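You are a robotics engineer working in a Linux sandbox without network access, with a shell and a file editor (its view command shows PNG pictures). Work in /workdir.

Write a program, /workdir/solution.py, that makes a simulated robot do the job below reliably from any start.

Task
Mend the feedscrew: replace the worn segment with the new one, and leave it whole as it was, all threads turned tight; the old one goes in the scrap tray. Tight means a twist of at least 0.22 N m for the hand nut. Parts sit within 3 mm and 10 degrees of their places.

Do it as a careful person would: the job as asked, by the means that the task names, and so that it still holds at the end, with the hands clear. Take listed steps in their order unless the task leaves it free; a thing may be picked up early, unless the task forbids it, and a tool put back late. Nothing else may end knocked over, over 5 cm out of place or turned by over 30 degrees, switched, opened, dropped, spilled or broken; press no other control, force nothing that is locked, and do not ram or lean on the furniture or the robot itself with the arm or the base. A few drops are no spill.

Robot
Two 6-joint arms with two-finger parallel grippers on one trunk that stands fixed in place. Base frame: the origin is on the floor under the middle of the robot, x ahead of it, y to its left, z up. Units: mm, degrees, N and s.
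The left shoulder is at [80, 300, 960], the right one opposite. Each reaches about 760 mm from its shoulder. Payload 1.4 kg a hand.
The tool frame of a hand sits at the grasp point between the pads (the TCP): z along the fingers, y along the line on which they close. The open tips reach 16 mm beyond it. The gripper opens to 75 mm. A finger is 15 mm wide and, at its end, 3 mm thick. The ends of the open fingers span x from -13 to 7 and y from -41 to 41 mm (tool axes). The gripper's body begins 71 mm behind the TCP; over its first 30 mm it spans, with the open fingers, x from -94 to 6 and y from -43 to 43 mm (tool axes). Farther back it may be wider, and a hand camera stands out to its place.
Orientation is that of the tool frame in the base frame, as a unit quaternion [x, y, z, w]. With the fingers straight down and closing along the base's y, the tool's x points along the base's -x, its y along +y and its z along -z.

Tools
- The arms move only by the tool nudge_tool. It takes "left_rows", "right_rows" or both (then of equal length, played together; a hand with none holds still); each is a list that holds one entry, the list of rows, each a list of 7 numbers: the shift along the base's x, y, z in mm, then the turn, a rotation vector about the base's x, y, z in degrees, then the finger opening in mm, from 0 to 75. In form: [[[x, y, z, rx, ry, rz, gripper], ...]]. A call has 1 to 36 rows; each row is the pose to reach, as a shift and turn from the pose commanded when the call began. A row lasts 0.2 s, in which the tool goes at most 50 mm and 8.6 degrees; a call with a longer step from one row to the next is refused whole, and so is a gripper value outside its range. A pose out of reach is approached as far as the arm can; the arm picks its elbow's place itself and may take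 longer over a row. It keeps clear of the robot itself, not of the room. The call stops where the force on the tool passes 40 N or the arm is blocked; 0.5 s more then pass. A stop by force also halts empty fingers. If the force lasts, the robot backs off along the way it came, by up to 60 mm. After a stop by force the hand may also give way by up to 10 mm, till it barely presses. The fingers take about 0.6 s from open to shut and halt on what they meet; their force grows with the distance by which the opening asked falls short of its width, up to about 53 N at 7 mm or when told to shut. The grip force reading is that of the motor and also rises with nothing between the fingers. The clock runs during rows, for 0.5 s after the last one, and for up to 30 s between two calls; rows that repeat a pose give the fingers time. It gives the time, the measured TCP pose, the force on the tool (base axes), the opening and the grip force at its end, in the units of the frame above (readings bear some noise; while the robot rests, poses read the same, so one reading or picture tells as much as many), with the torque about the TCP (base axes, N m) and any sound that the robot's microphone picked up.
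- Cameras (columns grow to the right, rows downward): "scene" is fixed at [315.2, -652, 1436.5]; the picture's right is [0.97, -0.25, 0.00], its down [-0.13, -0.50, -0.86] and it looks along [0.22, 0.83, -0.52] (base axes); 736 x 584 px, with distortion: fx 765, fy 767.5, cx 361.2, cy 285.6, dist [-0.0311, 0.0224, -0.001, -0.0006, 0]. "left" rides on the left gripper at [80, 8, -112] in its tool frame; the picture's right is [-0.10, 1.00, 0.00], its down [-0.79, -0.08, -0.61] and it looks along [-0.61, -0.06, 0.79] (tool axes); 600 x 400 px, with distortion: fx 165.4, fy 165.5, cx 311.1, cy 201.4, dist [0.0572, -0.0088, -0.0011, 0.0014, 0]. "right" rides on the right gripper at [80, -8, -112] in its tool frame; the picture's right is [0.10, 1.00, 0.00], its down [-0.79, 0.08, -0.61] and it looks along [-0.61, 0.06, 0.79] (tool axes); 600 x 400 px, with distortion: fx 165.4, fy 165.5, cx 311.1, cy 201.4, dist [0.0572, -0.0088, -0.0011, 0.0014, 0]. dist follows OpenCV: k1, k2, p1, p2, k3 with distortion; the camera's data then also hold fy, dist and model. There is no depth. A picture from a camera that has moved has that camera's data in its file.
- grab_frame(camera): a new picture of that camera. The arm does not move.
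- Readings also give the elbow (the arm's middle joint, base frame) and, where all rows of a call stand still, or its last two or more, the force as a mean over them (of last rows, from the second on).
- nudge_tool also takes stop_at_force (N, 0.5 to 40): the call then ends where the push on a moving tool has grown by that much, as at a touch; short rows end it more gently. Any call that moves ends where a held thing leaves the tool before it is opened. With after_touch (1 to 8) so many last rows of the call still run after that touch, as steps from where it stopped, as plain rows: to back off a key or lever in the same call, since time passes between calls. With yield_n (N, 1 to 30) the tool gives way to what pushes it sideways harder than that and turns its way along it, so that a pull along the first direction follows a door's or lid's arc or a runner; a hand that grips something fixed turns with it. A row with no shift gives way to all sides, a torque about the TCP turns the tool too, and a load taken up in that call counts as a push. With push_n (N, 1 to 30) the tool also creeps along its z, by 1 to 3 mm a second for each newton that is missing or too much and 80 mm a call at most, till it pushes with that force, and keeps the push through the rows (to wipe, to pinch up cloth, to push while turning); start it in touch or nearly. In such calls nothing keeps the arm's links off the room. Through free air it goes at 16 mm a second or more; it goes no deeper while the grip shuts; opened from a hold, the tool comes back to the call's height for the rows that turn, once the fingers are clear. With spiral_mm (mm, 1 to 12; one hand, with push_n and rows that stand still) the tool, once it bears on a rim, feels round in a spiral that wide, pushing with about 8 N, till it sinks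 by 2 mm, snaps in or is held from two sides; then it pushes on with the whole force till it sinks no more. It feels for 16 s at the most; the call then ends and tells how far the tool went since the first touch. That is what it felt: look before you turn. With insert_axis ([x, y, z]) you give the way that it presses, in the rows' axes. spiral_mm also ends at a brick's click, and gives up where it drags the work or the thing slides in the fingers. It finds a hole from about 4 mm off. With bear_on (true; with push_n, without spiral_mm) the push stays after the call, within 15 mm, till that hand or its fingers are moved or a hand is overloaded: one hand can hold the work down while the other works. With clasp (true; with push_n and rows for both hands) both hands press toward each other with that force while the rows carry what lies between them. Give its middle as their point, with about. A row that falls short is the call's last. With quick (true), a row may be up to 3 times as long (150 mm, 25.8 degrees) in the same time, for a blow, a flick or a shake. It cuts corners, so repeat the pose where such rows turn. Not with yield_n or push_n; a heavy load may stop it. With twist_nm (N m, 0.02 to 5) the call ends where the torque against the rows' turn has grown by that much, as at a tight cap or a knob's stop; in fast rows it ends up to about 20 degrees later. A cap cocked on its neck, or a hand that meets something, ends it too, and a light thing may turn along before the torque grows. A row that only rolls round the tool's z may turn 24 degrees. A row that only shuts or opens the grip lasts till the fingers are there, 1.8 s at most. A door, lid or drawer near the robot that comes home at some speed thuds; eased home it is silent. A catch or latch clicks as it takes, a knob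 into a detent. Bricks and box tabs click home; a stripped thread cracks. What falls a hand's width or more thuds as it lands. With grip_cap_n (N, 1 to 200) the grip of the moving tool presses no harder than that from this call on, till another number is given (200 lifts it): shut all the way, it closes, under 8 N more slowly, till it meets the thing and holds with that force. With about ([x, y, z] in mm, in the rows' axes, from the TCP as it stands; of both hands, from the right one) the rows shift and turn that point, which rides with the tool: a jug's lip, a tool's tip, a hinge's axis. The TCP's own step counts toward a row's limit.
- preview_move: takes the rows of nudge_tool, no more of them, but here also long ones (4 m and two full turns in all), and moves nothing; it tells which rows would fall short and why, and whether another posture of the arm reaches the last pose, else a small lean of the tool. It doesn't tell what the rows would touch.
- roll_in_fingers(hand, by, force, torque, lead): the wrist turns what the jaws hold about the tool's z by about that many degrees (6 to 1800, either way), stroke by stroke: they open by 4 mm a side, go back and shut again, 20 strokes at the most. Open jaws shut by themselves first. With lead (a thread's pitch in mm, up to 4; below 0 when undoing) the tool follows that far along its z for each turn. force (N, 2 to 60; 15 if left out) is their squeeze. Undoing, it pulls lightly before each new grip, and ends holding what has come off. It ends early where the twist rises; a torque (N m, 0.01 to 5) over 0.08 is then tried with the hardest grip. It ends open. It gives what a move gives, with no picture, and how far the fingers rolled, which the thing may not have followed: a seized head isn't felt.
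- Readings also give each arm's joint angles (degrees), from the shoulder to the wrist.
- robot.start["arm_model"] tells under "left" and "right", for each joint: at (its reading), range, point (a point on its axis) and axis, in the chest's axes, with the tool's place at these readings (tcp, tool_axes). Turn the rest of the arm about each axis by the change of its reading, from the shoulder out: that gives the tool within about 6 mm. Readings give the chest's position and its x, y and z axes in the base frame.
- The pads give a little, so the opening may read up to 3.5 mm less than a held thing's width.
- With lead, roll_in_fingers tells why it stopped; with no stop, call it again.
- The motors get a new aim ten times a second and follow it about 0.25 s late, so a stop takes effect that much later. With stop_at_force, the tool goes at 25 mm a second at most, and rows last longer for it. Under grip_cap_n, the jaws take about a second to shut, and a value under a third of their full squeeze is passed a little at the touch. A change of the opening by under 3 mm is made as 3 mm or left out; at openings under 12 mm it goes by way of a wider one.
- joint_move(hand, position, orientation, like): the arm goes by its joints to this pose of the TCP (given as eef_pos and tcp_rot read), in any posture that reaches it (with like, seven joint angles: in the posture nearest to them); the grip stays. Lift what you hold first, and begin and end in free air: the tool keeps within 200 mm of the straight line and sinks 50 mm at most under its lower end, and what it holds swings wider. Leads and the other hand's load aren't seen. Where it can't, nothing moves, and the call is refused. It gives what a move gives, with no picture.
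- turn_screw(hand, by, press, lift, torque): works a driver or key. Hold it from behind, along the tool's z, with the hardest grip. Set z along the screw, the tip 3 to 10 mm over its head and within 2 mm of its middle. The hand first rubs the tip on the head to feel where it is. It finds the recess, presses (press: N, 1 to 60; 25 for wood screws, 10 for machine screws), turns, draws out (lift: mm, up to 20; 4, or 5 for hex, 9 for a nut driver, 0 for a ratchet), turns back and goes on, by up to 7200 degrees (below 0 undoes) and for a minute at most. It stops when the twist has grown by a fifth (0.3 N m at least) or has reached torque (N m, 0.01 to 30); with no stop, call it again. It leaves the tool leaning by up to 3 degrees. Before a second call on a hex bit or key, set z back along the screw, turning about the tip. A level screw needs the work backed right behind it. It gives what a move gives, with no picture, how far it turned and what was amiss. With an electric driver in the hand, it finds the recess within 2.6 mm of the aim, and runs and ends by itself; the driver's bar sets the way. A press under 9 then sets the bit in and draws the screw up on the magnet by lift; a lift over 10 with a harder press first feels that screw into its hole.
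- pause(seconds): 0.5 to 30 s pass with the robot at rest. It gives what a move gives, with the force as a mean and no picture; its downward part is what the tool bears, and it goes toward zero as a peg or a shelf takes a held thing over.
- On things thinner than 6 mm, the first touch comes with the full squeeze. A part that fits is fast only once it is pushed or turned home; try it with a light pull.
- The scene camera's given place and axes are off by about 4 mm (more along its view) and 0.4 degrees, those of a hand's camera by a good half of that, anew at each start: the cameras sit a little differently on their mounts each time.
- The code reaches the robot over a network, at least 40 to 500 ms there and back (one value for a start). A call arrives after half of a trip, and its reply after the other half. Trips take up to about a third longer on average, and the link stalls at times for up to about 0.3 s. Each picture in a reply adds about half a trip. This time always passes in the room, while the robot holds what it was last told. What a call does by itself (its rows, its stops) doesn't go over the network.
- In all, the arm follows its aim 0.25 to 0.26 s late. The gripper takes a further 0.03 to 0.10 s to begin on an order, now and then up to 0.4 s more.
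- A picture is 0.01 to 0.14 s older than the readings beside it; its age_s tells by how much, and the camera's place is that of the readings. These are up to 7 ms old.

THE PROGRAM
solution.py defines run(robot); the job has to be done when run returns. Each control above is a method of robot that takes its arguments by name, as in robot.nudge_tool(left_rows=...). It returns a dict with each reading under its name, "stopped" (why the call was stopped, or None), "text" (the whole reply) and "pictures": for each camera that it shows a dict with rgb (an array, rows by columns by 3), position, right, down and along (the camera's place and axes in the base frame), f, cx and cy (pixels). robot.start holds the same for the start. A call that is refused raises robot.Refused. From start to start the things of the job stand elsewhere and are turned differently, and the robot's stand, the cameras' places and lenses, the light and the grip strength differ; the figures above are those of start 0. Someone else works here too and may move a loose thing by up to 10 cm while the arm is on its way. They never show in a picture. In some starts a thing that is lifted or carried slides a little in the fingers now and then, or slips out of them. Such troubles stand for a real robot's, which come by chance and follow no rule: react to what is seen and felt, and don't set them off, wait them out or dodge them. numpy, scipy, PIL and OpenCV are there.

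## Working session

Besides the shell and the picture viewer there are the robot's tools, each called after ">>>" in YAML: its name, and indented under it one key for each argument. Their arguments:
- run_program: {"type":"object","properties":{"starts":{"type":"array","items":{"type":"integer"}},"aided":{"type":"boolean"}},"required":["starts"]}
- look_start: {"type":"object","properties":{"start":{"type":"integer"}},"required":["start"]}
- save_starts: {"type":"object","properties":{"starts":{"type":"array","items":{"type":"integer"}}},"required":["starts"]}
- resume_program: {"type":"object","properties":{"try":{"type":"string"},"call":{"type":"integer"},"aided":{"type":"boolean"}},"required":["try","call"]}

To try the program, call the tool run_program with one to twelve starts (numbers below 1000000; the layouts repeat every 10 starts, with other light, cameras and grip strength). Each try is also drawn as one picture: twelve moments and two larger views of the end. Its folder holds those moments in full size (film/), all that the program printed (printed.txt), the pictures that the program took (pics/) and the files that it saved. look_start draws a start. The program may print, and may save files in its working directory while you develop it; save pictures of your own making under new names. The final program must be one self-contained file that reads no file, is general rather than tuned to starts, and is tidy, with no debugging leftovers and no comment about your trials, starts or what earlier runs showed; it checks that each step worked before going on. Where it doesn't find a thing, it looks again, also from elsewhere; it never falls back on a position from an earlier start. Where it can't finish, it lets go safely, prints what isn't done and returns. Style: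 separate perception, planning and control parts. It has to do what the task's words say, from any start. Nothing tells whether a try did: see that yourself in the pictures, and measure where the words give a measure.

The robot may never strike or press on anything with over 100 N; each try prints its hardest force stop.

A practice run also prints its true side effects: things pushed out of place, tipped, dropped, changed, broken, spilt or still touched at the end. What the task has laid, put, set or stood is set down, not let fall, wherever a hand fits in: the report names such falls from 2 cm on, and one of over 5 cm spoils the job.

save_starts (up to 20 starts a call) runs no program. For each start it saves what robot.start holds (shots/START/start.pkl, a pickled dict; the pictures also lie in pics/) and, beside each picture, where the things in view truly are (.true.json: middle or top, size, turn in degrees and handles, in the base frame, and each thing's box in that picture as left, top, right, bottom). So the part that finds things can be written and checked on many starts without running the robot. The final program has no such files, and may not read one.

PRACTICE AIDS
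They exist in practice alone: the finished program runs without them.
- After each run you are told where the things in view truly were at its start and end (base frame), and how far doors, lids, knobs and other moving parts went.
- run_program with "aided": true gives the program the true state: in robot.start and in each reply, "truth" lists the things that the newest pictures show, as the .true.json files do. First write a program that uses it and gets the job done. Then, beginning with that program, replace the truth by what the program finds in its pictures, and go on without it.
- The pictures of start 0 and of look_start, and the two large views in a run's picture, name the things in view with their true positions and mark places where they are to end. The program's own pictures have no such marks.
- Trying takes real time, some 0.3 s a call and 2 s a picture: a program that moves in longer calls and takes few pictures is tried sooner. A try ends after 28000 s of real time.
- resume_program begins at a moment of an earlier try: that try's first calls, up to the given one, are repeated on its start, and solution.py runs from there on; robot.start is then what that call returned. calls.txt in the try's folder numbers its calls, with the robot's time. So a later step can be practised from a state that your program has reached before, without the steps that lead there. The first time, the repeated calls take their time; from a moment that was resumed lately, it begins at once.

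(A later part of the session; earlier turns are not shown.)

View /workdir/v/a.png

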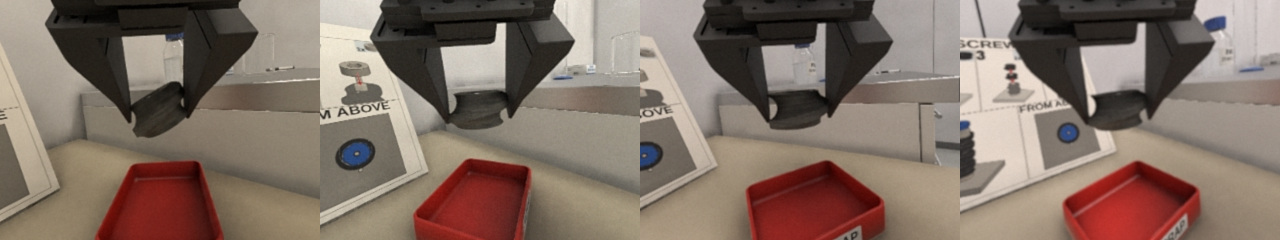

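```bash
cd /workdir; cat src/c_parts.py src/d_mandrel.py
```

```text
# ======================================================================================
# Perception: the loose parts
# ======================================================================================

def flight_radius(angle, height):
    """One right-handed turn of the screw's flight, with its crest half way up at the dot."""
    phase = np.abs(wrap(np.degrees(angle) - 360 * (height / SEGMENT_HEIGHT - 0.5)))
    return np.interp(phase, [0, 25, 75, 135, 180], [26.9, 26.6, 22.6, 18.6, 18.4])


def tray_radius(angle, height):
    x, y = np.cos(angle) / TRAY_HALF[0], np.sin(angle) / TRAY_HALF[1]
    return (x ** 16 + y ** 16) ** (-1 / 16) - 7 * (1 - height / TRAY_RIM)


class Kind:
    """What a kind of thing measures, where it is gripped and how it shows in a picture."""

    keyed = False           # whether its turn about its axis matters
    first_yaws = (0,)
    tolerance = 0.7         # pixels by which a true edge may differ from the model's

    def mask(self, view, table):
        """Pixels of its colour, given the table's (light, cool)."""
        raise NotImplementedError

    def edges(self, view, pose, reach):
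        raise NotImplementedError

    def turn_to_mark(self, view, pose):
        """By how much a mark on the thing says that the pose must be turned; None if none shows."""
        return None


class Segment(Kind):
    radius, height, mask_height, full_count = 27.0, SEGMENT_HEIGHT, 14.0, 60
    width, corner_height, force = 52.5, 3.5, 200
    solid = slices(flight_radius, 0, SEGMENT_HEIGHT, 24)
    keyed = True
    first_yaws = range(0, 360, 60)

    def mask(self, view, table):
        return view.light < 0.45 * table[0]

    def edges(self, view, pose, reach):
        found = outline(view, pose, self.solid, 60).snapped(view, -view.light, reach, 5)
        return found + self.dot(view, pose) if reach <= 2 else found

    def turn_to_mark(self, view, pose):
        ring = np.array([heading(a) for a in range(0, 360, 3)])
        light = np.max([sample(view.light, view.project(carry(pose, radius * ring + self.height * UP)))
                        for radius in DOT_RADIUS + np.array([-1.5, 0, 1.5])], axis=0)
        weight = np.maximum(light - 0.5 * (light.max() + np.median(light)), 0)
        middle = weight @ ring / max(weight.sum(), 1e-9)
        sharp = light.max() > 1.5 * np.median(light) + 15 and np.linalg.norm(middle) > 0.97
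        return bearing(middle) if sharp else None

    @staticmethod
    def dot(view, pose):
        """The white dot as edges that fix both its column and its row, if it shows."""
        place = np.array([DOT_RADIUS, 0, SEGMENT_HEIGHT])
        around = np.mgrid[-5:5.1:0.5, -5:5.1:0.5].reshape(2, -1).T
        pixels = view.project(carry(pose, place + np.c_[around, np.zeros(len(around))]))
        light = sample(view.light, pixels)
        weight = np.maximum(light - 0.5 * (light.max() + np.median(light)), 0)
        steep = -unit(carry(pose, place)) @ pose[:3, 2] > 0.25
        count = 3 if steep and light.max() > 1.6 * np.median(light) + 15 else 0
        middle = weight @ pixels / max(weight.sum(), 1e-9)
        return Edges(np.tile(place, (2 * count, 1)), np.tile(middle, (2 * count, 1)),
                     np.tile(np.eye(2), (count, 1)))


class WornSegment(Segment):
    keyed = False

    def mask(self, view, table):
        return (view.light < 0.72 * table[0]) & (view.light > 0.35 * table[0]) & (np.abs(view.red) < 0.3)

    def edges(self, view, pose, reach):
        return outline(view, pose, self.solid, 60).snapped(view, view.light, reach, 4, either=True)


class Collar(Kind):
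    radius, height, mask_height, full_count = 19.0, COLLAR_HEIGHT, COLLAR_HEIGHT, 60
    width, corner_height, force = 36.8, 4.0, 200
    solid = slices(lambda angle, height: np.full(angle.shape, 19.0), 0, COLLAR_HEIGHT, 9)

    def mask(self, view, table):
        return (view.cool > table[1] + 0.07) & (view.cool < table[1] + 0.4) & (view.light > 0.55 * table[0])

    def edges(self, view, pose, reach):
        rim = ring_edges(view, pose, self.radius, self.height, 30).snapped(view, view.cool, reach, 0.015)
        bore = ring_edges(view, pose, 8.3, self.height, 20).snapped(view, -view.light, min(reach, 4), 8)
        sides = outline(view, pose, self.solid, 30).snapped(view, view.light, reach, 6, either=True)
        return rim + bore + sides


class Nut(Kind):
    radius, height, mask_height, full_count = 19.0, 24.0, 17.0, 50
    width, corner_height, force = 36.3, 4.5, 200
    solid = slices(lambda angle, height: np.full(angle.shape, 18.5), 10.2, 23.5, 8)

    def mask(self, view, table):
        return view.cool > table[1] + 0.6

    def edges(self, view, pose, reach):
        knob = outline(view, pose, self.solid, 40).snapped(view, view.blue, reach, 6)
        if reach > 2 or -unit(carry(pose, self.height * UP)) @ pose[:3, 2] < 0.35:
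            return knob
        return knob + ring_edges(view, pose, 4.0, self.height, 16).snapped(view, -view.light, 2, 4)


class Tray(Kind):
    radius, height, mask_height, full_count = 76.0, TRAY_RIM, 16.0, 60
    solid = slices(tray_radius, 0, TRAY_RIM, 5)
    first_yaws = range(0, 180, 30)
    tolerance = 1.3

    def mask(self, view, table):
        return view.red > 0.8

    def edges(self, view, pose, reach):
        return outline(view, pose, self.solid, 60).snapped(view, view.orange, reach, 6)


SEGMENT, WORN, COLLAR, NUT, TRAY = Segment(), WornSegment(), Collar(), Nut(), Tray()


def hand_mask(view, mount):
    """Pixels that the gripper covers in its own camera."""
    half = view.opening / 2
    finger = np.array([[8, -1, 17], [8, 4, 17], [-5, -1, 17], [-60, -1, -62], [13, 31, -66], [8, -1, -71]])
    body = np.array([[x, y, z] for x in (-40, 30) for y in (-50, 50) for z in (-64, -150)])
    mask = np.zeros(view.light.shape, np.uint8)
    for points in [(finger + [0, half, 0]) * [1, side, 1] for side in (-1, 1)] + [body]:
        pixels = view.project(carry(inverse(mount), points))
        cv2.fillConvexPoly(mask, cv2.convexHull(np.round(pixels).astype(np.int32)), 1)
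    return cv2.dilate(mask, np.ones((5, 5), np.uint8)) > 0


def table_colour(view, camera, around):
    """Light and coolness of the table near a place."""
    spots = np.array([around[:2] + r * heading(a)[:2] for r in (70, 100, 130) for a in range(0, 360, 10)])
    pixels = view.project(carry(inverse(camera), np.c_[spots, np.full(len(spots), TABLE)]))
    pixels = pixels[view.shows(pixels)]
    light, cool, red = (sample(image, pixels) for image in (view.light, view.cool, view.red))
    plain = (light > 70) & (np.abs(red) < 0.5) & (np.abs(cool) < 0.6)
    if plain.sum() < 8:
        return np.median(view.light), np.median(view.cool)
    warm = plain & (cool <= np.percentile(cool[plain], 60))
    return np.median(light[warm]), np.median(cool[warm])


def thick_spots(mask):
    """The pixels deepest inside a mask whose holes are filled, with their depth."""
    closed = cv2.morphologyEx(mask.astype(np.uint8), cv2.MORPH_CLOSE, np.ones((3, 3), np.uint8))
    contours, nesting = cv2.findContours(closed, cv2.RETR_CCOMP, cv2.CHAIN_APPROX_SIMPLE)
    for contour, links in zip(contours, [] if nesting is None else nesting[0]):
        if links[3] >= 0 and cv2.contourArea(contour) < 900:
            cv2.drawContours(closed, [contour], 0, 1, -1)
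    depth = cv2.GaussianBlur(cv2.distanceTransform(closed, cv2.DIST_L2, 5), (0, 0), 1.5)
    peaks = (depth >= cv2.dilate(depth, np.ones((11, 11), np.uint8))) & (depth > 2)
    return [(middle, sample(depth, middle[None])[0]) for middle, _ in blobs(peaks)]


def fit_standing(view, camera, kind, place, yaws):
    """Fit a thing that stands near a place; gives its pose and the share of its edges found."""
    to_camera = inverse(camera)
    spread = [20, 20, 0.7, 60 if len(kind.first_yaws) > 1 else 0.01]
    reach = np.clip(0.35 * kind.radius * view.focal[0] / np.linalg.norm(place - camera[:3, 3]), 3, 10)

    def fit(yaw):
        def pose_at(x):
            return to_camera @ upright(*(place + x[:3]), yaw + x[3])

        x, _, edges = track(view, pose_at, spread, kind.edges, (reach, reach / 2 + 1, 2, 2))
        return camera @ pose_at(x), edges.agreeing(view, pose_at(x), kind.tolerance) / kind.full_count

    pose, share = max(map(fit, yaws), key=lambda found: found[1])
    to_mark = kind.turn_to_mark(view, to_camera @ pose)
    if to_mark is not None and abs(to_mark) > 2:
        place, spread[3] = np.r_[pose[:2, 3], TABLE], 2
        marked = fit(yaw_of(pose) + to_mark)
        if marked[1] > share - 0.15:
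            return marked
    return pose, share


def find_standing(view, camera, mount, kind, around, within, others=(), least=0.55):
    """The thing of this kind that stands on the table nearest to a place, or None."""
    mask = kind.mask(view, table_colour(view, camera, around)) & ~hand_mask(view, mount)
    places = []
    for pixel, depth in thick_spots(mask):
        place = view.on_level(camera, [pixel], TABLE + kind.mask_height)[0]
        size = depth * np.linalg.norm(place - camera[:3, 3]) / view.focal[0] / kind.radius
        if 0.2 < size < 1.6 and np.linalg.norm(place[:2] - around[:2]) < within:
            places.append(np.r_[place[:2], TABLE])
    for place in sorted(places, key=lambda place: np.linalg.norm(place[:2] - around[:2]))[:6]:
        pose, share = fit_standing(view, camera, kind, place, kind.first_yaws)
        if share >= least and all(apart(pose, other) > 25 for other in others):
            return pose
    return None


def fit_held(view, mount, kind, grip):
    """Fit a part between the fingers, from its expected pose in the tool's frame."""
    middle = frame(0.5 * kind.height * UP)
    centre = frame(carry(grip, 0.5 * kind.height * UP))

    def held_at(x):
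        swing = centre @ nudge(np.r_[x[:5], 0]) @ inverse(centre)
        return swing @ grip @ middle @ upright(0, 0, 0, x[5]) @ inverse(middle)

    def pose_at(x):
        return inverse(mount) @ held_at(x)

    spread = [4, 1, 4, 1, 5, 5 if isinstance(kind, Segment) else 0.01]
    x, _, edges = track(view, pose_at, spread, kind.edges, (5, 3, 2, 2))
    return held_at(x), edges.agreeing(view, pose_at(x)) / kind.full_count


# ======================================================================================
# Perception: the mandrel, the free table and the hand's calibration
# ======================================================================================

PLATE_NORMALS = np.repeat([heading(a) for a in (0, 90, 180, 270)], 24, axis=0)
PLATE_RIM = (PLATE_HALF * PLATE_NORMALS + PLATE_TOP * UP
             + np.tile(np.linspace(-59, 59, 24), 4)[:, None] * np.cross(UP, PLATE_NORMALS))

# Straight edges of an open finger in the tool's frame: both ends, and the side of the free air.
FINGER_LINES = [((7.6, 39.5, 13.0), (7.4, 41.7, 2.0), 1),
                ((7.4, 40.5, -3.0), (9.3, 61.2, -58.5), 1),
                ((-8.1, 37.35, 12.3), (-34.9, 37.65, -25.1), -1)]


def plate_edges(view, pose, reach):
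    """The rim of the plate's top, which is cooler in colour than the table and its own sides."""
    expected = line_edges(view, pose, PLATE_RIM, np.cross(UP, PLATE_NORMALS), PLATE_NORMALS)
    toward = unit(inverse(pose)[:2, 3] - PLATE_RIM[:, :2])
    passes = -(PLATE_RIM[:, :2] * toward).sum(1)
    hidden = (passes > 0) & (np.linalg.norm(PLATE_RIM[:, :2] + passes[:, None] * toward, axis=1) < 32)
    found = expected.only(~hidden).snapped(view, view.cool, reach, 0.02, 0.14)
    darkest = sample(cv2.erode(view.light, np.ones((5, 5), np.uint8)), found.pixels)
    return found.only(darkest > 0.55 * np.median(darkest)) if len(found) else found


def part_edges(view, pose, reach, kind, height):
    """Edges of a part that sits on the mandrel, in the mandrel's frame."""
    found = kind.edges(view, pose @ frame(height * UP), min(reach, 4))
    return Edges(found.points + height * UP, found.pixels, found.normals)


def whole_mandrel_edges(view, pose, reach):
    return plate_edges(view, pose, reach) + part_edges(view, pose, reach, NUT, NUT_SEAT)


def plate_contrast(view, pose):
    """How much cooler the picture is just inside the plate's rim than just outside it."""
    inner, outer = (view.project(carry(pose, PLATE_RIM + d * PLATE_NORMALS)) for d in (-7, 7))
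    step = np.clip(sample(view.cool, inner) - sample(view.cool, outer), -0.12, 0.12)
    return (step * view.shows(inner) * (sample(view.light, inner) > 70)).mean()


def label_side(view, pose):
    """Brightness of the label's place on each of the plate's four sides."""
    label = np.array([[x, y, PLATE_TOP] for x in (43, 47, 50.5) for y in range(-28, 29, 4)])
    beside = np.array([[x, y, PLATE_TOP] for x in (37, 57) for y in range(-28, 29, 4)])
    gains = []
    for side in range(4):
        on, off = (view.project(carry(pose @ upright(0, 0, 0, 90 * side), p)) for p in (label, beside))
        gain = np.median(sample(view.light, on)) - np.percentile(sample(view.light, off), 75)
        gains.append(max(gain, 0.0) if view.shows(on).mean() > 0.7 else 0.0)
    return np.array(gains)


@dataclass
class Sighting:
    """The camera's pose in the mandrel's frame as one picture gives it, and how surely."""

    view: View
    camera: np.ndarray
    information: np.ndarray
    count: int


def sight_mandrel(view, camera, near=None):
    """Find the whole mandrel by its nut and plate although the camera's pose is only roughly known."""
    nut_height = TABLE + NUT_SEAT + NUT.mask_height
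    guesses = []
    for pixel, area in blobs(view.cool > np.median(view.cool) + 0.55):
        if area < 40:
            continue
        ray = unit(view.rays([pixel])[0])
        distance = 31 / np.sqrt(area) * view.focal[0] / ray[2] ** 1.3
        for lean in itertools.product(range(-8, 9, 2), repeat=2):
            rotation = turn((*lean, 0)) @ camera[:3, :3]
            sight = rotation @ ray
            for length in distance * np.array([0.82, 0.91, 1.0, 1.1, 1.2]):
                nut = camera[:3, 3] + length * sight
                if abs(nut[2] - nut_height) < 22 and (near is None or np.linalg.norm(nut[:2] - near) < 150):
                    to_camera = inverse(frame(camera[:3, 3], rotation))
                    guesses += [to_camera @ upright(*(nut - (nut_height - TABLE) * UP), yaw)
                                for yaw in range(0, 90, 15)]
    if not guesses:
        return None
    start = max(guesses, key=lambda pose: plate_contrast(view, pose))
    return refine_sighting(view, start)


def refine_sighting(view, start):
    def pose_at(x):
        return inverse(nudge(x)) @ start

    x, information, edges = track(view, pose_at, [30, 30, 30, 10, 10, 10], whole_mandrel_edges,
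                                  (10, 6, 3, 2, 2), noise=0.45)
    pose = pose_at(x)
    on_plate = edges.points[:, 2] < STACK_FOOT
    counts = [edges.only(part).agreeing(view, pose) for part in (on_plate, ~on_plate)]
    if counts[0] < 42 or counts[1] < 20:
        return None
    pose = pose @ upright(0, 0, 0, 90 * label_side(view, pose).argmax())
    return Sighting(view, inverse(pose), information, sum(counts))


def finger_edges(view, pose, reach):
    lines = [(np.array(a) * [1, side, 1], np.array(b) * [1, side, 1], side * air)
             for a, b, air in FINGER_LINES for side in (-1, 1)]
    found = []
    for first, last, air in lines:
        points = np.linspace(first, last, int(np.clip(np.linalg.norm(last - first) / 4, 4, 12)))
        expected = line_edges(view, pose, points, unit(last - first), [0, air, 0])
        found.append(expected.snapped(view, -view.light, reach, 12))
    return sum(found[1:], found[0])


def calibrate(model, sightings, mandrel):
    """Fit the hand's model and the mandrel's pose to sightings; gives the pose and their misfits."""
    fingers = View.blend([sighting.view for sighting in sightings])
    mount_spread = [1.8, 1.8, 3.5, 0.23, 0.23, 0.23]
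    mount_guess, mount_information, _ = track(fingers, lambda x: inverse(model.MOUNT @ nudge(x)),
                                              mount_spread, finger_edges, (14, 8, 4, 2), noise=1.0)

    def whitener(information, floor):
        return np.linalg.cholesky(np.linalg.inv(np.linalg.inv(information) + np.diag(floor) ** 2)).T

    weights = [whitener(sighting.information, [0.3] * 3 + [0.07] * 3) for sighting in sightings]
    mount_weight = whitener(mount_information, [0.3] * 3 + [0.01] * 3)
    home = model.kinematics.home

    def misfits(x):
        model.offsets, model.sag = x[:6], model.USUAL_SAG + x[6:12]
        model.shift, model.mount = x[12:15], model.MOUNT @ nudge(x[15:21])
        pose = upright(*(mandrel[:2, 3] + x[21:23]), TABLE, yaw_of(mandrel) + x[23])
        errors = [inverse(pose @ s.camera) @ model.camera(s.view.joints) for s in sightings]
        return pose, np.array([w @ np.r_[e[:3, 3], turn_vector(e)] for w, e in zip(weights, errors)])

    def residuals(x):
        seen = misfits(x)[1].ravel()
        at_home = model.tool(home)[:3, 3] - model.kinematics.pose(home)[:3, 3]
        return np.r_[seen, mount_weight @ (x[15:21] - mount_guess), at_home / 6]

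    spread = [0.7, 1, 1, 3, 3, 3] + [0.01, 0.7, 0.7, 0.5, 0.5, 0.01] + [30] * 3 + [10] * 6 + [100, 100, 30]
    x, _ = solve(residuals, spread, steps=3)
    x, _ = solve(residuals, spread, x, outlier=2.5, steps=4)
    pose, errors = misfits(x)
    return pose, np.sqrt((errors ** 2).mean(1))


def fit_mandrel(view, camera, guess):
    """The mandrel near a guess as the calibrated camera sees its plate, or None."""
    to_camera = inverse(camera)

    def pose_at(x):
        moved = upright(*(guess[:2, 3] + x[6:8]), TABLE, yaw_of(guess) + x[8])
        return inverse(nudge(x[:6])) @ to_camera @ moved

    x, _, edges = track(view, pose_at, [0.6] * 3 + [0.15] * 3 + [15, 15, 8], plate_edges, (8, 4, 2, 2))
    return camera @ pose_at(x) if edges.agreeing(view, pose_at(x)) >= 36 else None


def find_mandrel(view, camera, guess):
    """The mandrel by its plate, at its last pose or anywhere within a push of it; or None."""
    pose = fit_mandrel(view, camera, guess)
    if pose is None:
        to_camera, shifts = inverse(camera), range(-120, 121, 8)
        moved = [upright(guess[0, 3] + x, guess[1, 3] + y, TABLE, yaw_of(guess) + yaw)
                 for x in shifts for y in shifts for yaw in range(-40, 41, 10)]
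        pose = fit_mandrel(view, camera, max(moved, key=lambda m: plate_contrast(view, to_camera @ m)))
    if pose is None:
        return None
    gains = label_side(view, inverse(camera) @ pose)
    return pose @ upright(0, 0, 0, 90 * gains.argmax()) if gains.max() > 2 * gains[0] + 8 else pose


def worn_level(views, cameras, mandrel):
    """Which segment of the stack, counted from below, is the grey one; None if none stands out."""
    greys = np.zeros(SEGMENTS)
    for view, camera in zip(views, cameras):
        facing = bearing(camera[:2, 3] - mandrel[:2, 3])
        for level in range(SEGMENTS):
            skin = [mandrel[:3, 3] + 22 * heading(facing + a) + (STACK_FOOT + SEGMENT_HEIGHT * level + h) * UP
                    for a in range(-40, 41, 10) for h in (8, 12, 16, 20)]
            greys[level] += np.median(sample(view.light, view.project(carry(inverse(camera), skin))))
    return int(greys.argmax()) if greys.max() > 1.4 * np.median(greys) else None


class FreeTable:
    """A map of the places where bare table was seen."""

    CORNER, CELL, SHAPE = np.array([150.0, -350.0]), 4.0, (150, 270)

    def __init__(self):
        self.bare = np.zeros(self.SHAPE, bool)
        self.room = np.zeros(self.SHAPE)

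    def add(self, view, camera, mount, around):
        cells = np.moveaxis(np.indices(self.SHAPE), 0, -1) * self.CELL + self.CORNER
        points = carry(inverse(camera), np.dstack([cells, np.full(self.SHAPE, TABLE)]))
        pixels = view.project(points)
        light, cool = table_colour(view, camera, around)
        smooth_cool, smooth_red = (cv2.GaussianBlur(image, (0, 0), 0.8) for image in (view.cool, view.red))
        like_table = ((np.abs(smooth_cool - cool) < 0.08) & (np.abs(view.light / light - 1) < 0.3)
                      & ~hand_mask(view, mount))
        like_table &= np.abs(smooth_red - np.median(smooth_red[like_table])) < 0.08
        self.bare |= (sample(like_table * 1.0, pixels) > 0.5) & view.shows(pixels) & (points[..., 2] > 50)
        self.room = self.CELL * cv2.distanceTransform(np.pad(self.bare, 1).astype(np.uint8),
                                                      cv2.DIST_L2, 5)[1:-1, 1:-1]

    def room_at(self, place):
        """Radius of bare table round a place."""
        return sample(self.room, ((place[:2] - self.CORNER) / self.CELL)[None, ::-1])[0]
```

```bash
cd /workdir; cat src/e_plan.py src/f_arm.py
```

```text
# ======================================================================================
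# Planning
# ======================================================================================

FINGER_CORNER = np.array([7.0, 0.0, 16.0])      # lowest point of the tilted fingers (tool frame)
USUAL_TILT = 35.0
HOVER = 65.0                                    # height over a grasp from which the table is viewed
ENTRY = STUD_TOP + 8.0                          # height at which a part passes over the stud


@dataclass(eq=False)
class Thing:
    """A part of the job and what is known of it."""

    name: str
    kind: Kind
    pose: np.ndarray
    where: str              # "stack", "table", "hand", "tray" or "lost"
    seat: float = 0.0       # height of its place over the mandrel's underside

    def tilt(self):
        """Tilt of the fingers at which the gripper's body clears the stud with the part seated."""
        under_stud = max(STUD_TOP - self.seat - self.kind.corner_height, 77.0)
        return float(np.clip(np.degrees(np.arccos(77.0 / under_stud)), USUAL_TILT, 57.0))


def grasp_pose(kind, pose, azimuth, tilt):
    """Tool pose at which the pads cover the sides of an upright part."""
    tool = hand_pose((0, 0, 0), azimuth, tilt)
    corner = pose[:3, 3] + kind.corner_height * UP - 0.5 * heading(azimuth)
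    return frame(corner - tool[:3, :3] @ FINGER_CORNER) @ tool


def stand_off(mandrel, azimuth, tilt, back=85.0, height=None):
    """Tool pose from which the camera sees the plate and the stack."""
    height = 190 - 3.5 * (tilt - USUAL_TILT) if height is None else height
    return hand_pose(np.r_[mandrel[:2, 3], TABLE + height] - back * heading(azimuth), azimuth, tilt)


def tilt_of(tool):
    return np.degrees(np.arctan2(tool[:3, 2] @ heading(azimuth_of(tool)), -tool[2, 2]))


class Planner:
    """Chooses poses and ways that the arm reaches and that keep clear of the things."""

    MARGIN = 3.5            # degrees left to each joint's limit
    BODY = np.array([[x, y, -90, 22] for x in (-75, -45, -15) for y in (-25, 25)]
                    + [[-43, 0, -130, 42], [-43, 0, -180, 42], [90, 8, -125, 17], [60, 5, -125, 10],
                       [30, 0, -125, 15]], float)
    FINGER = np.array([[3, 2, 12, 4], [-5, 4, -8, 11], [-12, 9, -35, 19], [2, 18, -62, 12]], float)

    def __init__(self, model):
        self.model = model
        self.base = model.kinematics.points[0]
        self.free_table = FreeTable()
        self.mandrel = None
        self.things = []

    def outward(self, pose):
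        """Azimuth from the arm's base to a pose."""
        return bearing(pose[:3, 3] - self.base)

    def reach(self, tool, seed=None):
        """Joint readings for a tool pose, or None if it is not well within reach."""
        if seed is None:
            seed = np.array([-self.outward(tool), 15, 110, 35, 90, 0])
        joints = self.model.joints(tool, seed)
        return joints if joints is not None and self.model.kinematics.room(joints) >= self.MARGIN else None

    def posts(self, but=(), stack=True):
        """The things as upright cylinders: x, y, radius and top."""
        posts = [(*thing.pose[:2, 3], thing.kind.radius, TABLE + thing.kind.height)
                 for thing in self.things if thing.where == "table" and thing not in but]
        if self.mandrel is not None:
            corners = carry(self.mandrel, [(x, y, 0) for x in (-33, 33) for y in (-33, 33)])
            posts += [(*corner[:2], 46, TABLE + PLATE_TOP) for corner in corners]
            if stack:
                posts.append((*self.mandrel[:2, 3], SEGMENT.radius + 1, TABLE + STUD_TOP + 18))
        return np.array(posts, float).reshape(-1, 4)

    def balls(self, joints, opening, load=None):
        """The forearm, the hand and its load as balls: x, y, z and radius."""
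        tool = self.model.tool(joints)
        axes = self.model.kinematics.chain(joints)[1]
        balls = [self.BODY] + [(self.FINGER + [0, opening / 2, 0, 0]) * [1, side, 1, 1] for side in (-1, 1)]
        if load is not None:
            kind, grip = load
            rim = [(kind.radius - 6) * heading(a) + 6 * UP for a in range(0, 360, 45)]
            balls.append(np.c_[carry(grip, rim), np.full(len(rim), 6.0)])
        balls = np.vstack(balls)
        arm = np.c_[[axes[4], axes[3], (axes[3] + axes[2]) / 2], [48, 48, 45]]
        return np.vstack([np.c_[carry(tool, balls[:, :3]), balls[:, 3]], arm])

    @staticmethod
    def gap(balls, posts):
        """Least distance between balls and cylinders."""
        aside = np.linalg.norm(balls[:, None, :2] - posts[:, :2], axis=2) - posts[:, 2]
        above = balls[:, None, 2] - posts[:, 3]
        outside = np.hypot(np.maximum(aside, 0), np.maximum(above, 0))
        return (outside - balls[:, 3:]).min(initial=np.inf)

    def clear(self, tools, posts, opening=OPEN, load=None, least=10.0):
        """Whether all these tool poses are within reach and clear of the cylinders."""
        joints = None
        for tool in tools:
            joints = self.reach(tool, joints)
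            if joints is None:
                return False
            balls = self.balls(joints, opening, load)
            if self.gap(balls, posts) < least or (balls[:len(self.BODY)] @ [0, 0, 1, -1]).min() < TABLE + 5:
                return False
        return True

    def route(self, start, goal, opening, load):
        """Joint waypoints from start to goal that keep clear of the table and the things."""
        posts = np.vstack([self.posts(), [0, 0, 1e4, TABLE]])

        def gap(joints):
            return self.gap(self.balls(joints, opening, load), posts)

        def lifted(joints, height, back):
            tool = self.model.tool(joints)
            shift = max(height - tool[2, 3], 0) * UP - back * heading(self.outward(tool))
            return self.reach(frame(shift) @ tool, joints) if shift.any() else joints

        wanted, best = min(25.0, gap(start) - 1, gap(goal) - 1), (-np.inf, [goal])
        detours = [(0, 0, 0)] + [(TABLE + h, a, b) for h in (110, 160, 225, 260)
                                 for a, b in ((0, 0), (50, 0), (0, 50), (50, 50))]
        for height, first_back, last_back in detours:
            way = [start, lifted(start, height, first_back), lifted(goal, height, last_back), goal]
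            if any(joints is None for joints in way):
                continue
            least = min(gap(joints) for a, b in zip(way, way[1:])
                        for joints in np.linspace(a, b, 2 + int(np.abs(b - a).max() / 2.5)))
            if least >= wanted:
                return way[1:]
            best = max(best, (least, way[1:]), key=lambda option: option[0])
        if best[0] < min(wanted, 5.0):
            raise Trouble("no clear way for the arm")
        return best[1]

    def azimuths(self, pose, most=60):
        """Hand azimuths at a place, the easiest first."""
        return [self.outward(pose) + d for d in sorted(range(-most, most + 1, 5), key=abs)]

    def fits_mandrel(self, thing, grip, yaw):
        """Whether a part held so can be put on or taken off the mandrel at this yaw."""
        tools = [upright(*self.mandrel[:2, 3], TABLE + height, yaw) @ inverse(grip)
                 for height in (ENTRY + 10, thing.seat)]
        azimuth = azimuth_of(tools[0])
        return (abs(wrap(azimuth - self.outward(self.mandrel))) <= 50
                and self.clear(tools + [stand_off(self.mandrel, azimuth, tilt_of(tools[0]))],
                               self.posts(stack=False)))

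    def stack_grasp(self, thing):
        """Azimuth and tilt at which to take a part off the mandrel."""
        seated = self.mandrel @ frame(thing.seat * UP)
        for tilt, azimuth in itertools.product(thing.tilt() + np.array([0, 5, 10]), self.azimuths(seated, 45)):
            grip = inverse(grasp_pose(thing.kind, seated, azimuth, tilt)) @ seated
            if self.fits_mandrel(thing, grip, yaw_of(seated)):
                return azimuth, tilt
        raise Trouble(f"the {thing.name} is out of reach on the mandrel")

    def can_grasp(self, thing, pose, azimuth, tilt):
        tool = grasp_pose(thing.kind, pose, azimuth, tilt)
        return self.clear([raised(tool, HOVER), tool], self.posts(but=[thing]))

    def mounting_grasp(self, thing, pose):
        """Azimuth and tilt of a grasp on the table that also puts the part on the mandrel; or None."""
        outward = self.outward(self.mandrel)
        swing = wrap(yaw_of(self.mandrel) - yaw_of(pose))

        def awkwardness(azimuth):
            at_mandrel = wrap(azimuth + swing - outward) if thing.kind.keyed else 0
            return wrap(azimuth - self.outward(pose)) ** 2 + 2 * at_mandrel ** 2

        for tilt in thing.tilt() + np.array([0, 5]):
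            for azimuth in sorted(self.azimuths(pose), key=awkwardness):
                grip = inverse(grasp_pose(thing.kind, pose, azimuth, tilt)) @ pose
                yaw = yaw_of(pose) + (swing if thing.kind.keyed else outward - azimuth)
                if self.fits_mandrel(thing, grip, yaw) and self.can_grasp(thing, pose, azimuth, tilt):
                    return azimuth, tilt
        return None

    def table_grasp(self, thing, ahead=0.0):
        """Azimuth and tilt of any grasp on the table, as near as may be to outward plus an angle."""
        options = itertools.product(self.azimuths(thing.pose, 70), (30, 20, 40, 10, 48))
        wanted = self.outward(thing.pose) + ahead
        for azimuth, tilt in sorted(options, key=lambda o: abs(o[0] - wanted) + 1.5 * abs(o[1] - 30)):
            if self.can_grasp(thing, thing.pose, azimuth, tilt):
                return azimuth, tilt
        raise Trouble(f"the {thing.name} is out of reach on the table")

    def free_spots(self, thing):
        """Bare places on the table, clear of the other things, the handiest first."""
        posts = self.posts(but=[thing])
        spots = []
        for radius, azimuth in itertools.product(range(280, 561, 20), range(-60, 46, 3)):
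            spot = frame(np.r_[self.base[:2], TABLE] + radius * heading(azimuth))
            bare = self.free_table.room_at(spot[:3, 3]) - thing.kind.radius
            spare = (np.linalg.norm(posts[:, :2] - spot[:2, 3], axis=1) - posts[:, 2]).min() - thing.kind.radius
            if bare > 18 and spare > 25:
                cost = (apart(spot, self.mandrel) + 0.7 * abs(radius - 430)
                        + 5 * max(45 - bare, 0) + 5 * max(50 - spare, 0))
                spots.append((cost, spot))
        return [spot for _, spot in sorted(spots, key=lambda option: option[0])]

    def can_lay(self, thing, grip, pose):
        tool = pose @ inverse(grip)
        return self.clear([raised(tool, HOVER), tool], self.posts(but=[thing]), least=14)

    def parking(self, thing, grip, keep_open):
        """A pose on the table for a held part that leaves the given tool poses free."""
        lanes = [self.balls(joints, OPEN) for joints in map(self.reach, keep_open) if joints is not None]
        for spot in self.free_spots(thing):
            post = np.array([[*spot[:2, 3], thing.kind.radius, TABLE + thing.kind.height]])
            if any(self.gap(lane, post) < 25 for lane in lanes):
                continue
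            for azimuth in self.azimuths(spot, 30)[::3]:
                pose = spot @ upright(0, 0, 0, azimuth - azimuth_of(inverse(grip)))
                if self.can_lay(thing, grip, pose):
                    return pose
        raise Trouble(f"no free place on the table for the {thing.name}")

    def swing_to_mount(self, thing, spot):
        """The turn after which a part at this spot would face the hand as it must on the mandrel."""
        if not thing.kind.keyed:
            return 0.0
        return wrap(yaw_of(self.mandrel) - self.outward(self.mandrel) + self.outward(spot) - yaw_of(thing.pose))

    def staging(self, thing, grip, held_azimuth):
        """A pose on the table for a held part from which it is nearer to being mounted."""
        best = None
        for spot in self.free_spots(thing)[:120:3]:
            swing = self.swing_to_mount(thing, spot)
            if self.mounting_grasp(thing, spot @ upright(0, 0, 0, yaw_of(thing.pose) + swing)) is None:
                continue
            for azimuth in sorted(self.azimuths(spot), key=lambda a: abs(wrap(a - held_azimuth - swing))):
                pose = spot @ upright(0, 0, 0, azimuth - azimuth_of(inverse(grip)))
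                left = abs(wrap(azimuth - held_azimuth - swing)) if thing.kind.keyed else 0
                if self.can_lay(thing, grip, pose):
                    if left < 45:
                        return pose
                    best = min(best or (left, pose), (left, pose), key=lambda option: option[0])
                    break
        if best is None:
            raise Trouble(f"no free place on the table to turn the {thing.name}")
        return best[1]

    def into_tray(self, thing, grip, tray):
        """Tool pose at which a held part stands in the tray, as near its middle as the arm reaches."""
        posts = self.posts(but=[tray])
        toward = unit(np.r_[self.base[:2] - tray.pose[:2, 3], 0])
        for steeper, nearer, azimuth in itertools.product((0, 5, 10, 16), (0, 8, 16), self.azimuths(tray.pose, 40)):
            spot = np.r_[tray.pose[:2, 3], TABLE + TRAY_FLOOR] + nearer * toward
            spot[2] += thing.kind.radius * np.sin(np.radians(steeper)) + 0.6 * max(steeper - 5, 0)
            tipped = frame(spot, turn(steeper * np.cross(heading(azimuth), UP)))
            tool = tipped @ upright(0, 0, 0, azimuth - azimuth_of(inverse(grip))) @ inverse(grip)
            if self.clear([raised(tool, 40), tool], posts):
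                return tool
        raise Trouble("the scrap tray is out of reach")

    def stroke(self, nut_pose, tilt):
        """The least and the greatest azimuth through which the hand can turn the nut."""
        outward, ends = self.outward(nut_pose), []
        for side in (-1, 1):
            angle = 0
            while angle < 60 and self.clear(
                    [grasp_pose(NUT, raised(nut_pose, height), outward + side * (angle + 5), tilt)
                     for height in (0, NUT_TRAVEL + 8)], self.posts(stack=False)):
                angle += 5
            ends.append(outward + side * angle)
        return ends


# ======================================================================================
# Control
# ======================================================================================

class Dropped(Trouble):
    """The fingers no longer hold their part."""


def paced(rows):
    """Shares of a way that takes this many rows at full speed, easing in and out."""
    count = int(np.ceil(rows + min(2.0, 4 * rows))) or 1
    speeds = np.minimum(1, np.minimum(np.arange(1, count + 1) / 2, np.arange(count, 0, -1) / 3))
    return np.cumsum(speeds) / speeds.sum()


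class Arm:
    """Moves one soft arm by true tool poses, leading each joint by its friction."""

    STIFFNESS = np.array([80.0, 80, 80, 10, 10, 10])        # N m per radian
    ROW_MM, ROW_DEGREES, MOST_ROWS = 48.0, 8.4, 36

    def __init__(self, robot, hand):
        self.robot, self.hand = robot, hand
        self.kinematics = Kinematics(robot.start, hand)
        self.model = HandModel(self.kinematics)
        self.slack = np.array([0.26, 0.76, 0.58, 0.58, 0.42, 0.36])     # how far friction lets a joint trail
        self.bias, self.sense = np.zeros(6), np.zeros(6)
        self.take(robot.start)
        self.commanded = self.kinematics.pose(self.joints)
        self.opening = min(self.width, OPEN)

    def take(self, reply):
        self.reply = reply
        self.joints = self.kinematics.read(reply, self.hand)
        self.width = reply[self.hand + "_width"]

    @property
    def tool(self):
        return self.model.tool(self.joints)

    @property
    def camera(self):
        return self.model.camera(self.joints)

    def view(self):
        reply = self.robot.grab_frame(camera=self.hand)
        return View(reply["pictures"][self.hand], self.joints, self.width)

    def send(self, aims, **options):
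        """Play commanded poses as rows; False if the robot cut them short."""
        fine = [self.commanded]
        for aim in aims:
            last = fine[-1]
            count = max(np.linalg.norm(aim[:3, 3] - last[:3, 3]) / self.ROW_MM,
                        np.linalg.norm(turn_vector(aim @ inverse(last))) / self.ROW_DEGREES)
            fine += [between(last, aim, share) for share in np.linspace(0, 1, int(count) + 2)[1:]]
        for first in range(1, len(fine), self.MOST_ROWS):
            part = fine[first:first + self.MOST_ROWS]
            rows = [[*map(float, aim[:3, 3] - self.commanded[:3, 3]),
                     *map(float, turn_vector(aim @ inverse(self.commanded))), float(self.opening)]
                    for aim in part]
            self.take(self.robot.nudge_tool(**{self.hand + "_rows": [rows]}, **options))
            self.commanded = part[-1]
            if self.reply["stopped"] or "out of reach" in self.reply["text"]:
                self.commanded = self.kinematics.pose(self.joints + self.bias + self.sense * self.slack)
                return False
        return True

    def deflection(self, joints, force):
        """How far the joints must be commanded ahead for the tool to press with a force."""
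        tool, points, axes = self.kinematics.chain(joints)
        return np.degrees(np.cross(axes, tool[:3, 3] - points) @ force / 1000 / self.STIFFNESS)

    def follow(self, path, free=True, push=0.0, **options):
        """Follow joint readings. In free air, learn from where it ends; else press down by push."""
        before = farthest = self.joints
        aims = []
        for joints in path:
            step = joints - farthest
            self.sense = np.where(np.abs(step) > 0.06, np.sign(step), self.sense)
            farthest = np.where(step * self.sense > 0, joints, farthest)
            lead = self.bias + self.sense * self.slack + self.deflection(joints, -push * UP)
            aims.append(self.kinematics.pose(joints + lead))
        done = self.send(aims + aims[-1:], **options)
        if done and free:
            short = farthest - self.joints
            if np.abs(short).max() > 2.0:
                self.commanded = self.kinematics.pose(self.joints + self.bias + self.sense * self.slack)
            else:
                short *= np.abs(farthest - before) > 1.0
                self.bias += 0.15 * short
                self.slack = np.clip(self.slack + 0.1 * self.sense * short, 0.15, 1.2)
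        return done

    def shake_to(self, goal):
        """Bring the joints to a nearby tool pose by a fading shake that loosens their friction."""
        middle = self.model.joints(goal, self.joints) + self.bias
        swing = self.slack * [1, 1, -1, 1, 1, 1]
        sizes = (1.6, -1.45, 1.3, -1.15, 1.0, -0.85, 0.7, -0.5, 0.0)
        self.sense = np.zeros(6)
        self.send([self.kinematics.pose(middle + size * swing) for size in sizes])

    def trace(self, tools, **options):
        """Follow true tool poses."""
        path = [self.joints]
        for tool in tools:
            joints = self.model.joints(tool, path[-1])
            if joints is None or self.kinematics.room(joints) < min(1.0, self.kinematics.room(self.joints)):
                raise Trouble("a pose is out of reach")
            path.append(joints)
        return self.follow(path[1:], **options)

    def line(self, goal, speed=30.0, **options):
        """Go straight to a tool pose, at so many mm a row."""
        start = self.tool
        rows = max(np.linalg.norm(goal[:3, 3] - start[:3, 3]) / speed,
                   np.linalg.norm(turn_vector(goal @ inverse(start))) / 6.5)
        return self.trace([between(start, goal, share) for share in paced(rows)], **options)

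    def off_by(self, goal):
        return np.linalg.norm(self.tool[:3, 3] - goal[:3, 3])

    def settle(self, goal, within=1.6, speed=30.0):
        """Go straight to a tool pose through free air and correct until it is there."""
        if self.off_by(goal) > 5:
            self.line(goal, speed)
        for _ in range(3):
            if within < self.off_by(goal) < 8:
                self.shake_to(goal)
        if self.off_by(goal) >= 8:
            raise Trouble("the hand does not get to its place")

    def travel(self, waypoints):
        """Go through joint waypoints in free air."""
        path, last = [], self.joints
        for joints in waypoints:
            poses = [self.kinematics.pose(j) for j in np.linspace(last, joints, 5)]
            rows = sum(max(np.linalg.norm(b[:3, 3] - a[:3, 3]) / 42,
                           np.linalg.norm(turn_vector(b @ inverse(a))) / 7.2) for a, b in zip(poses, poses[1:]))
            if rows > 0.01:
                path += [last + share * (joints - last) for share in paced(rows)]
            last = joints
        return self.follow(path) if path else True

    def fingers(self, opening, force=None):
        """Open or shut the fingers where the hand stands."""
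        self.opening = opening
        self.send([self.commanded] * 2, **({} if force is None else {"grip_cap_n": force}))
```

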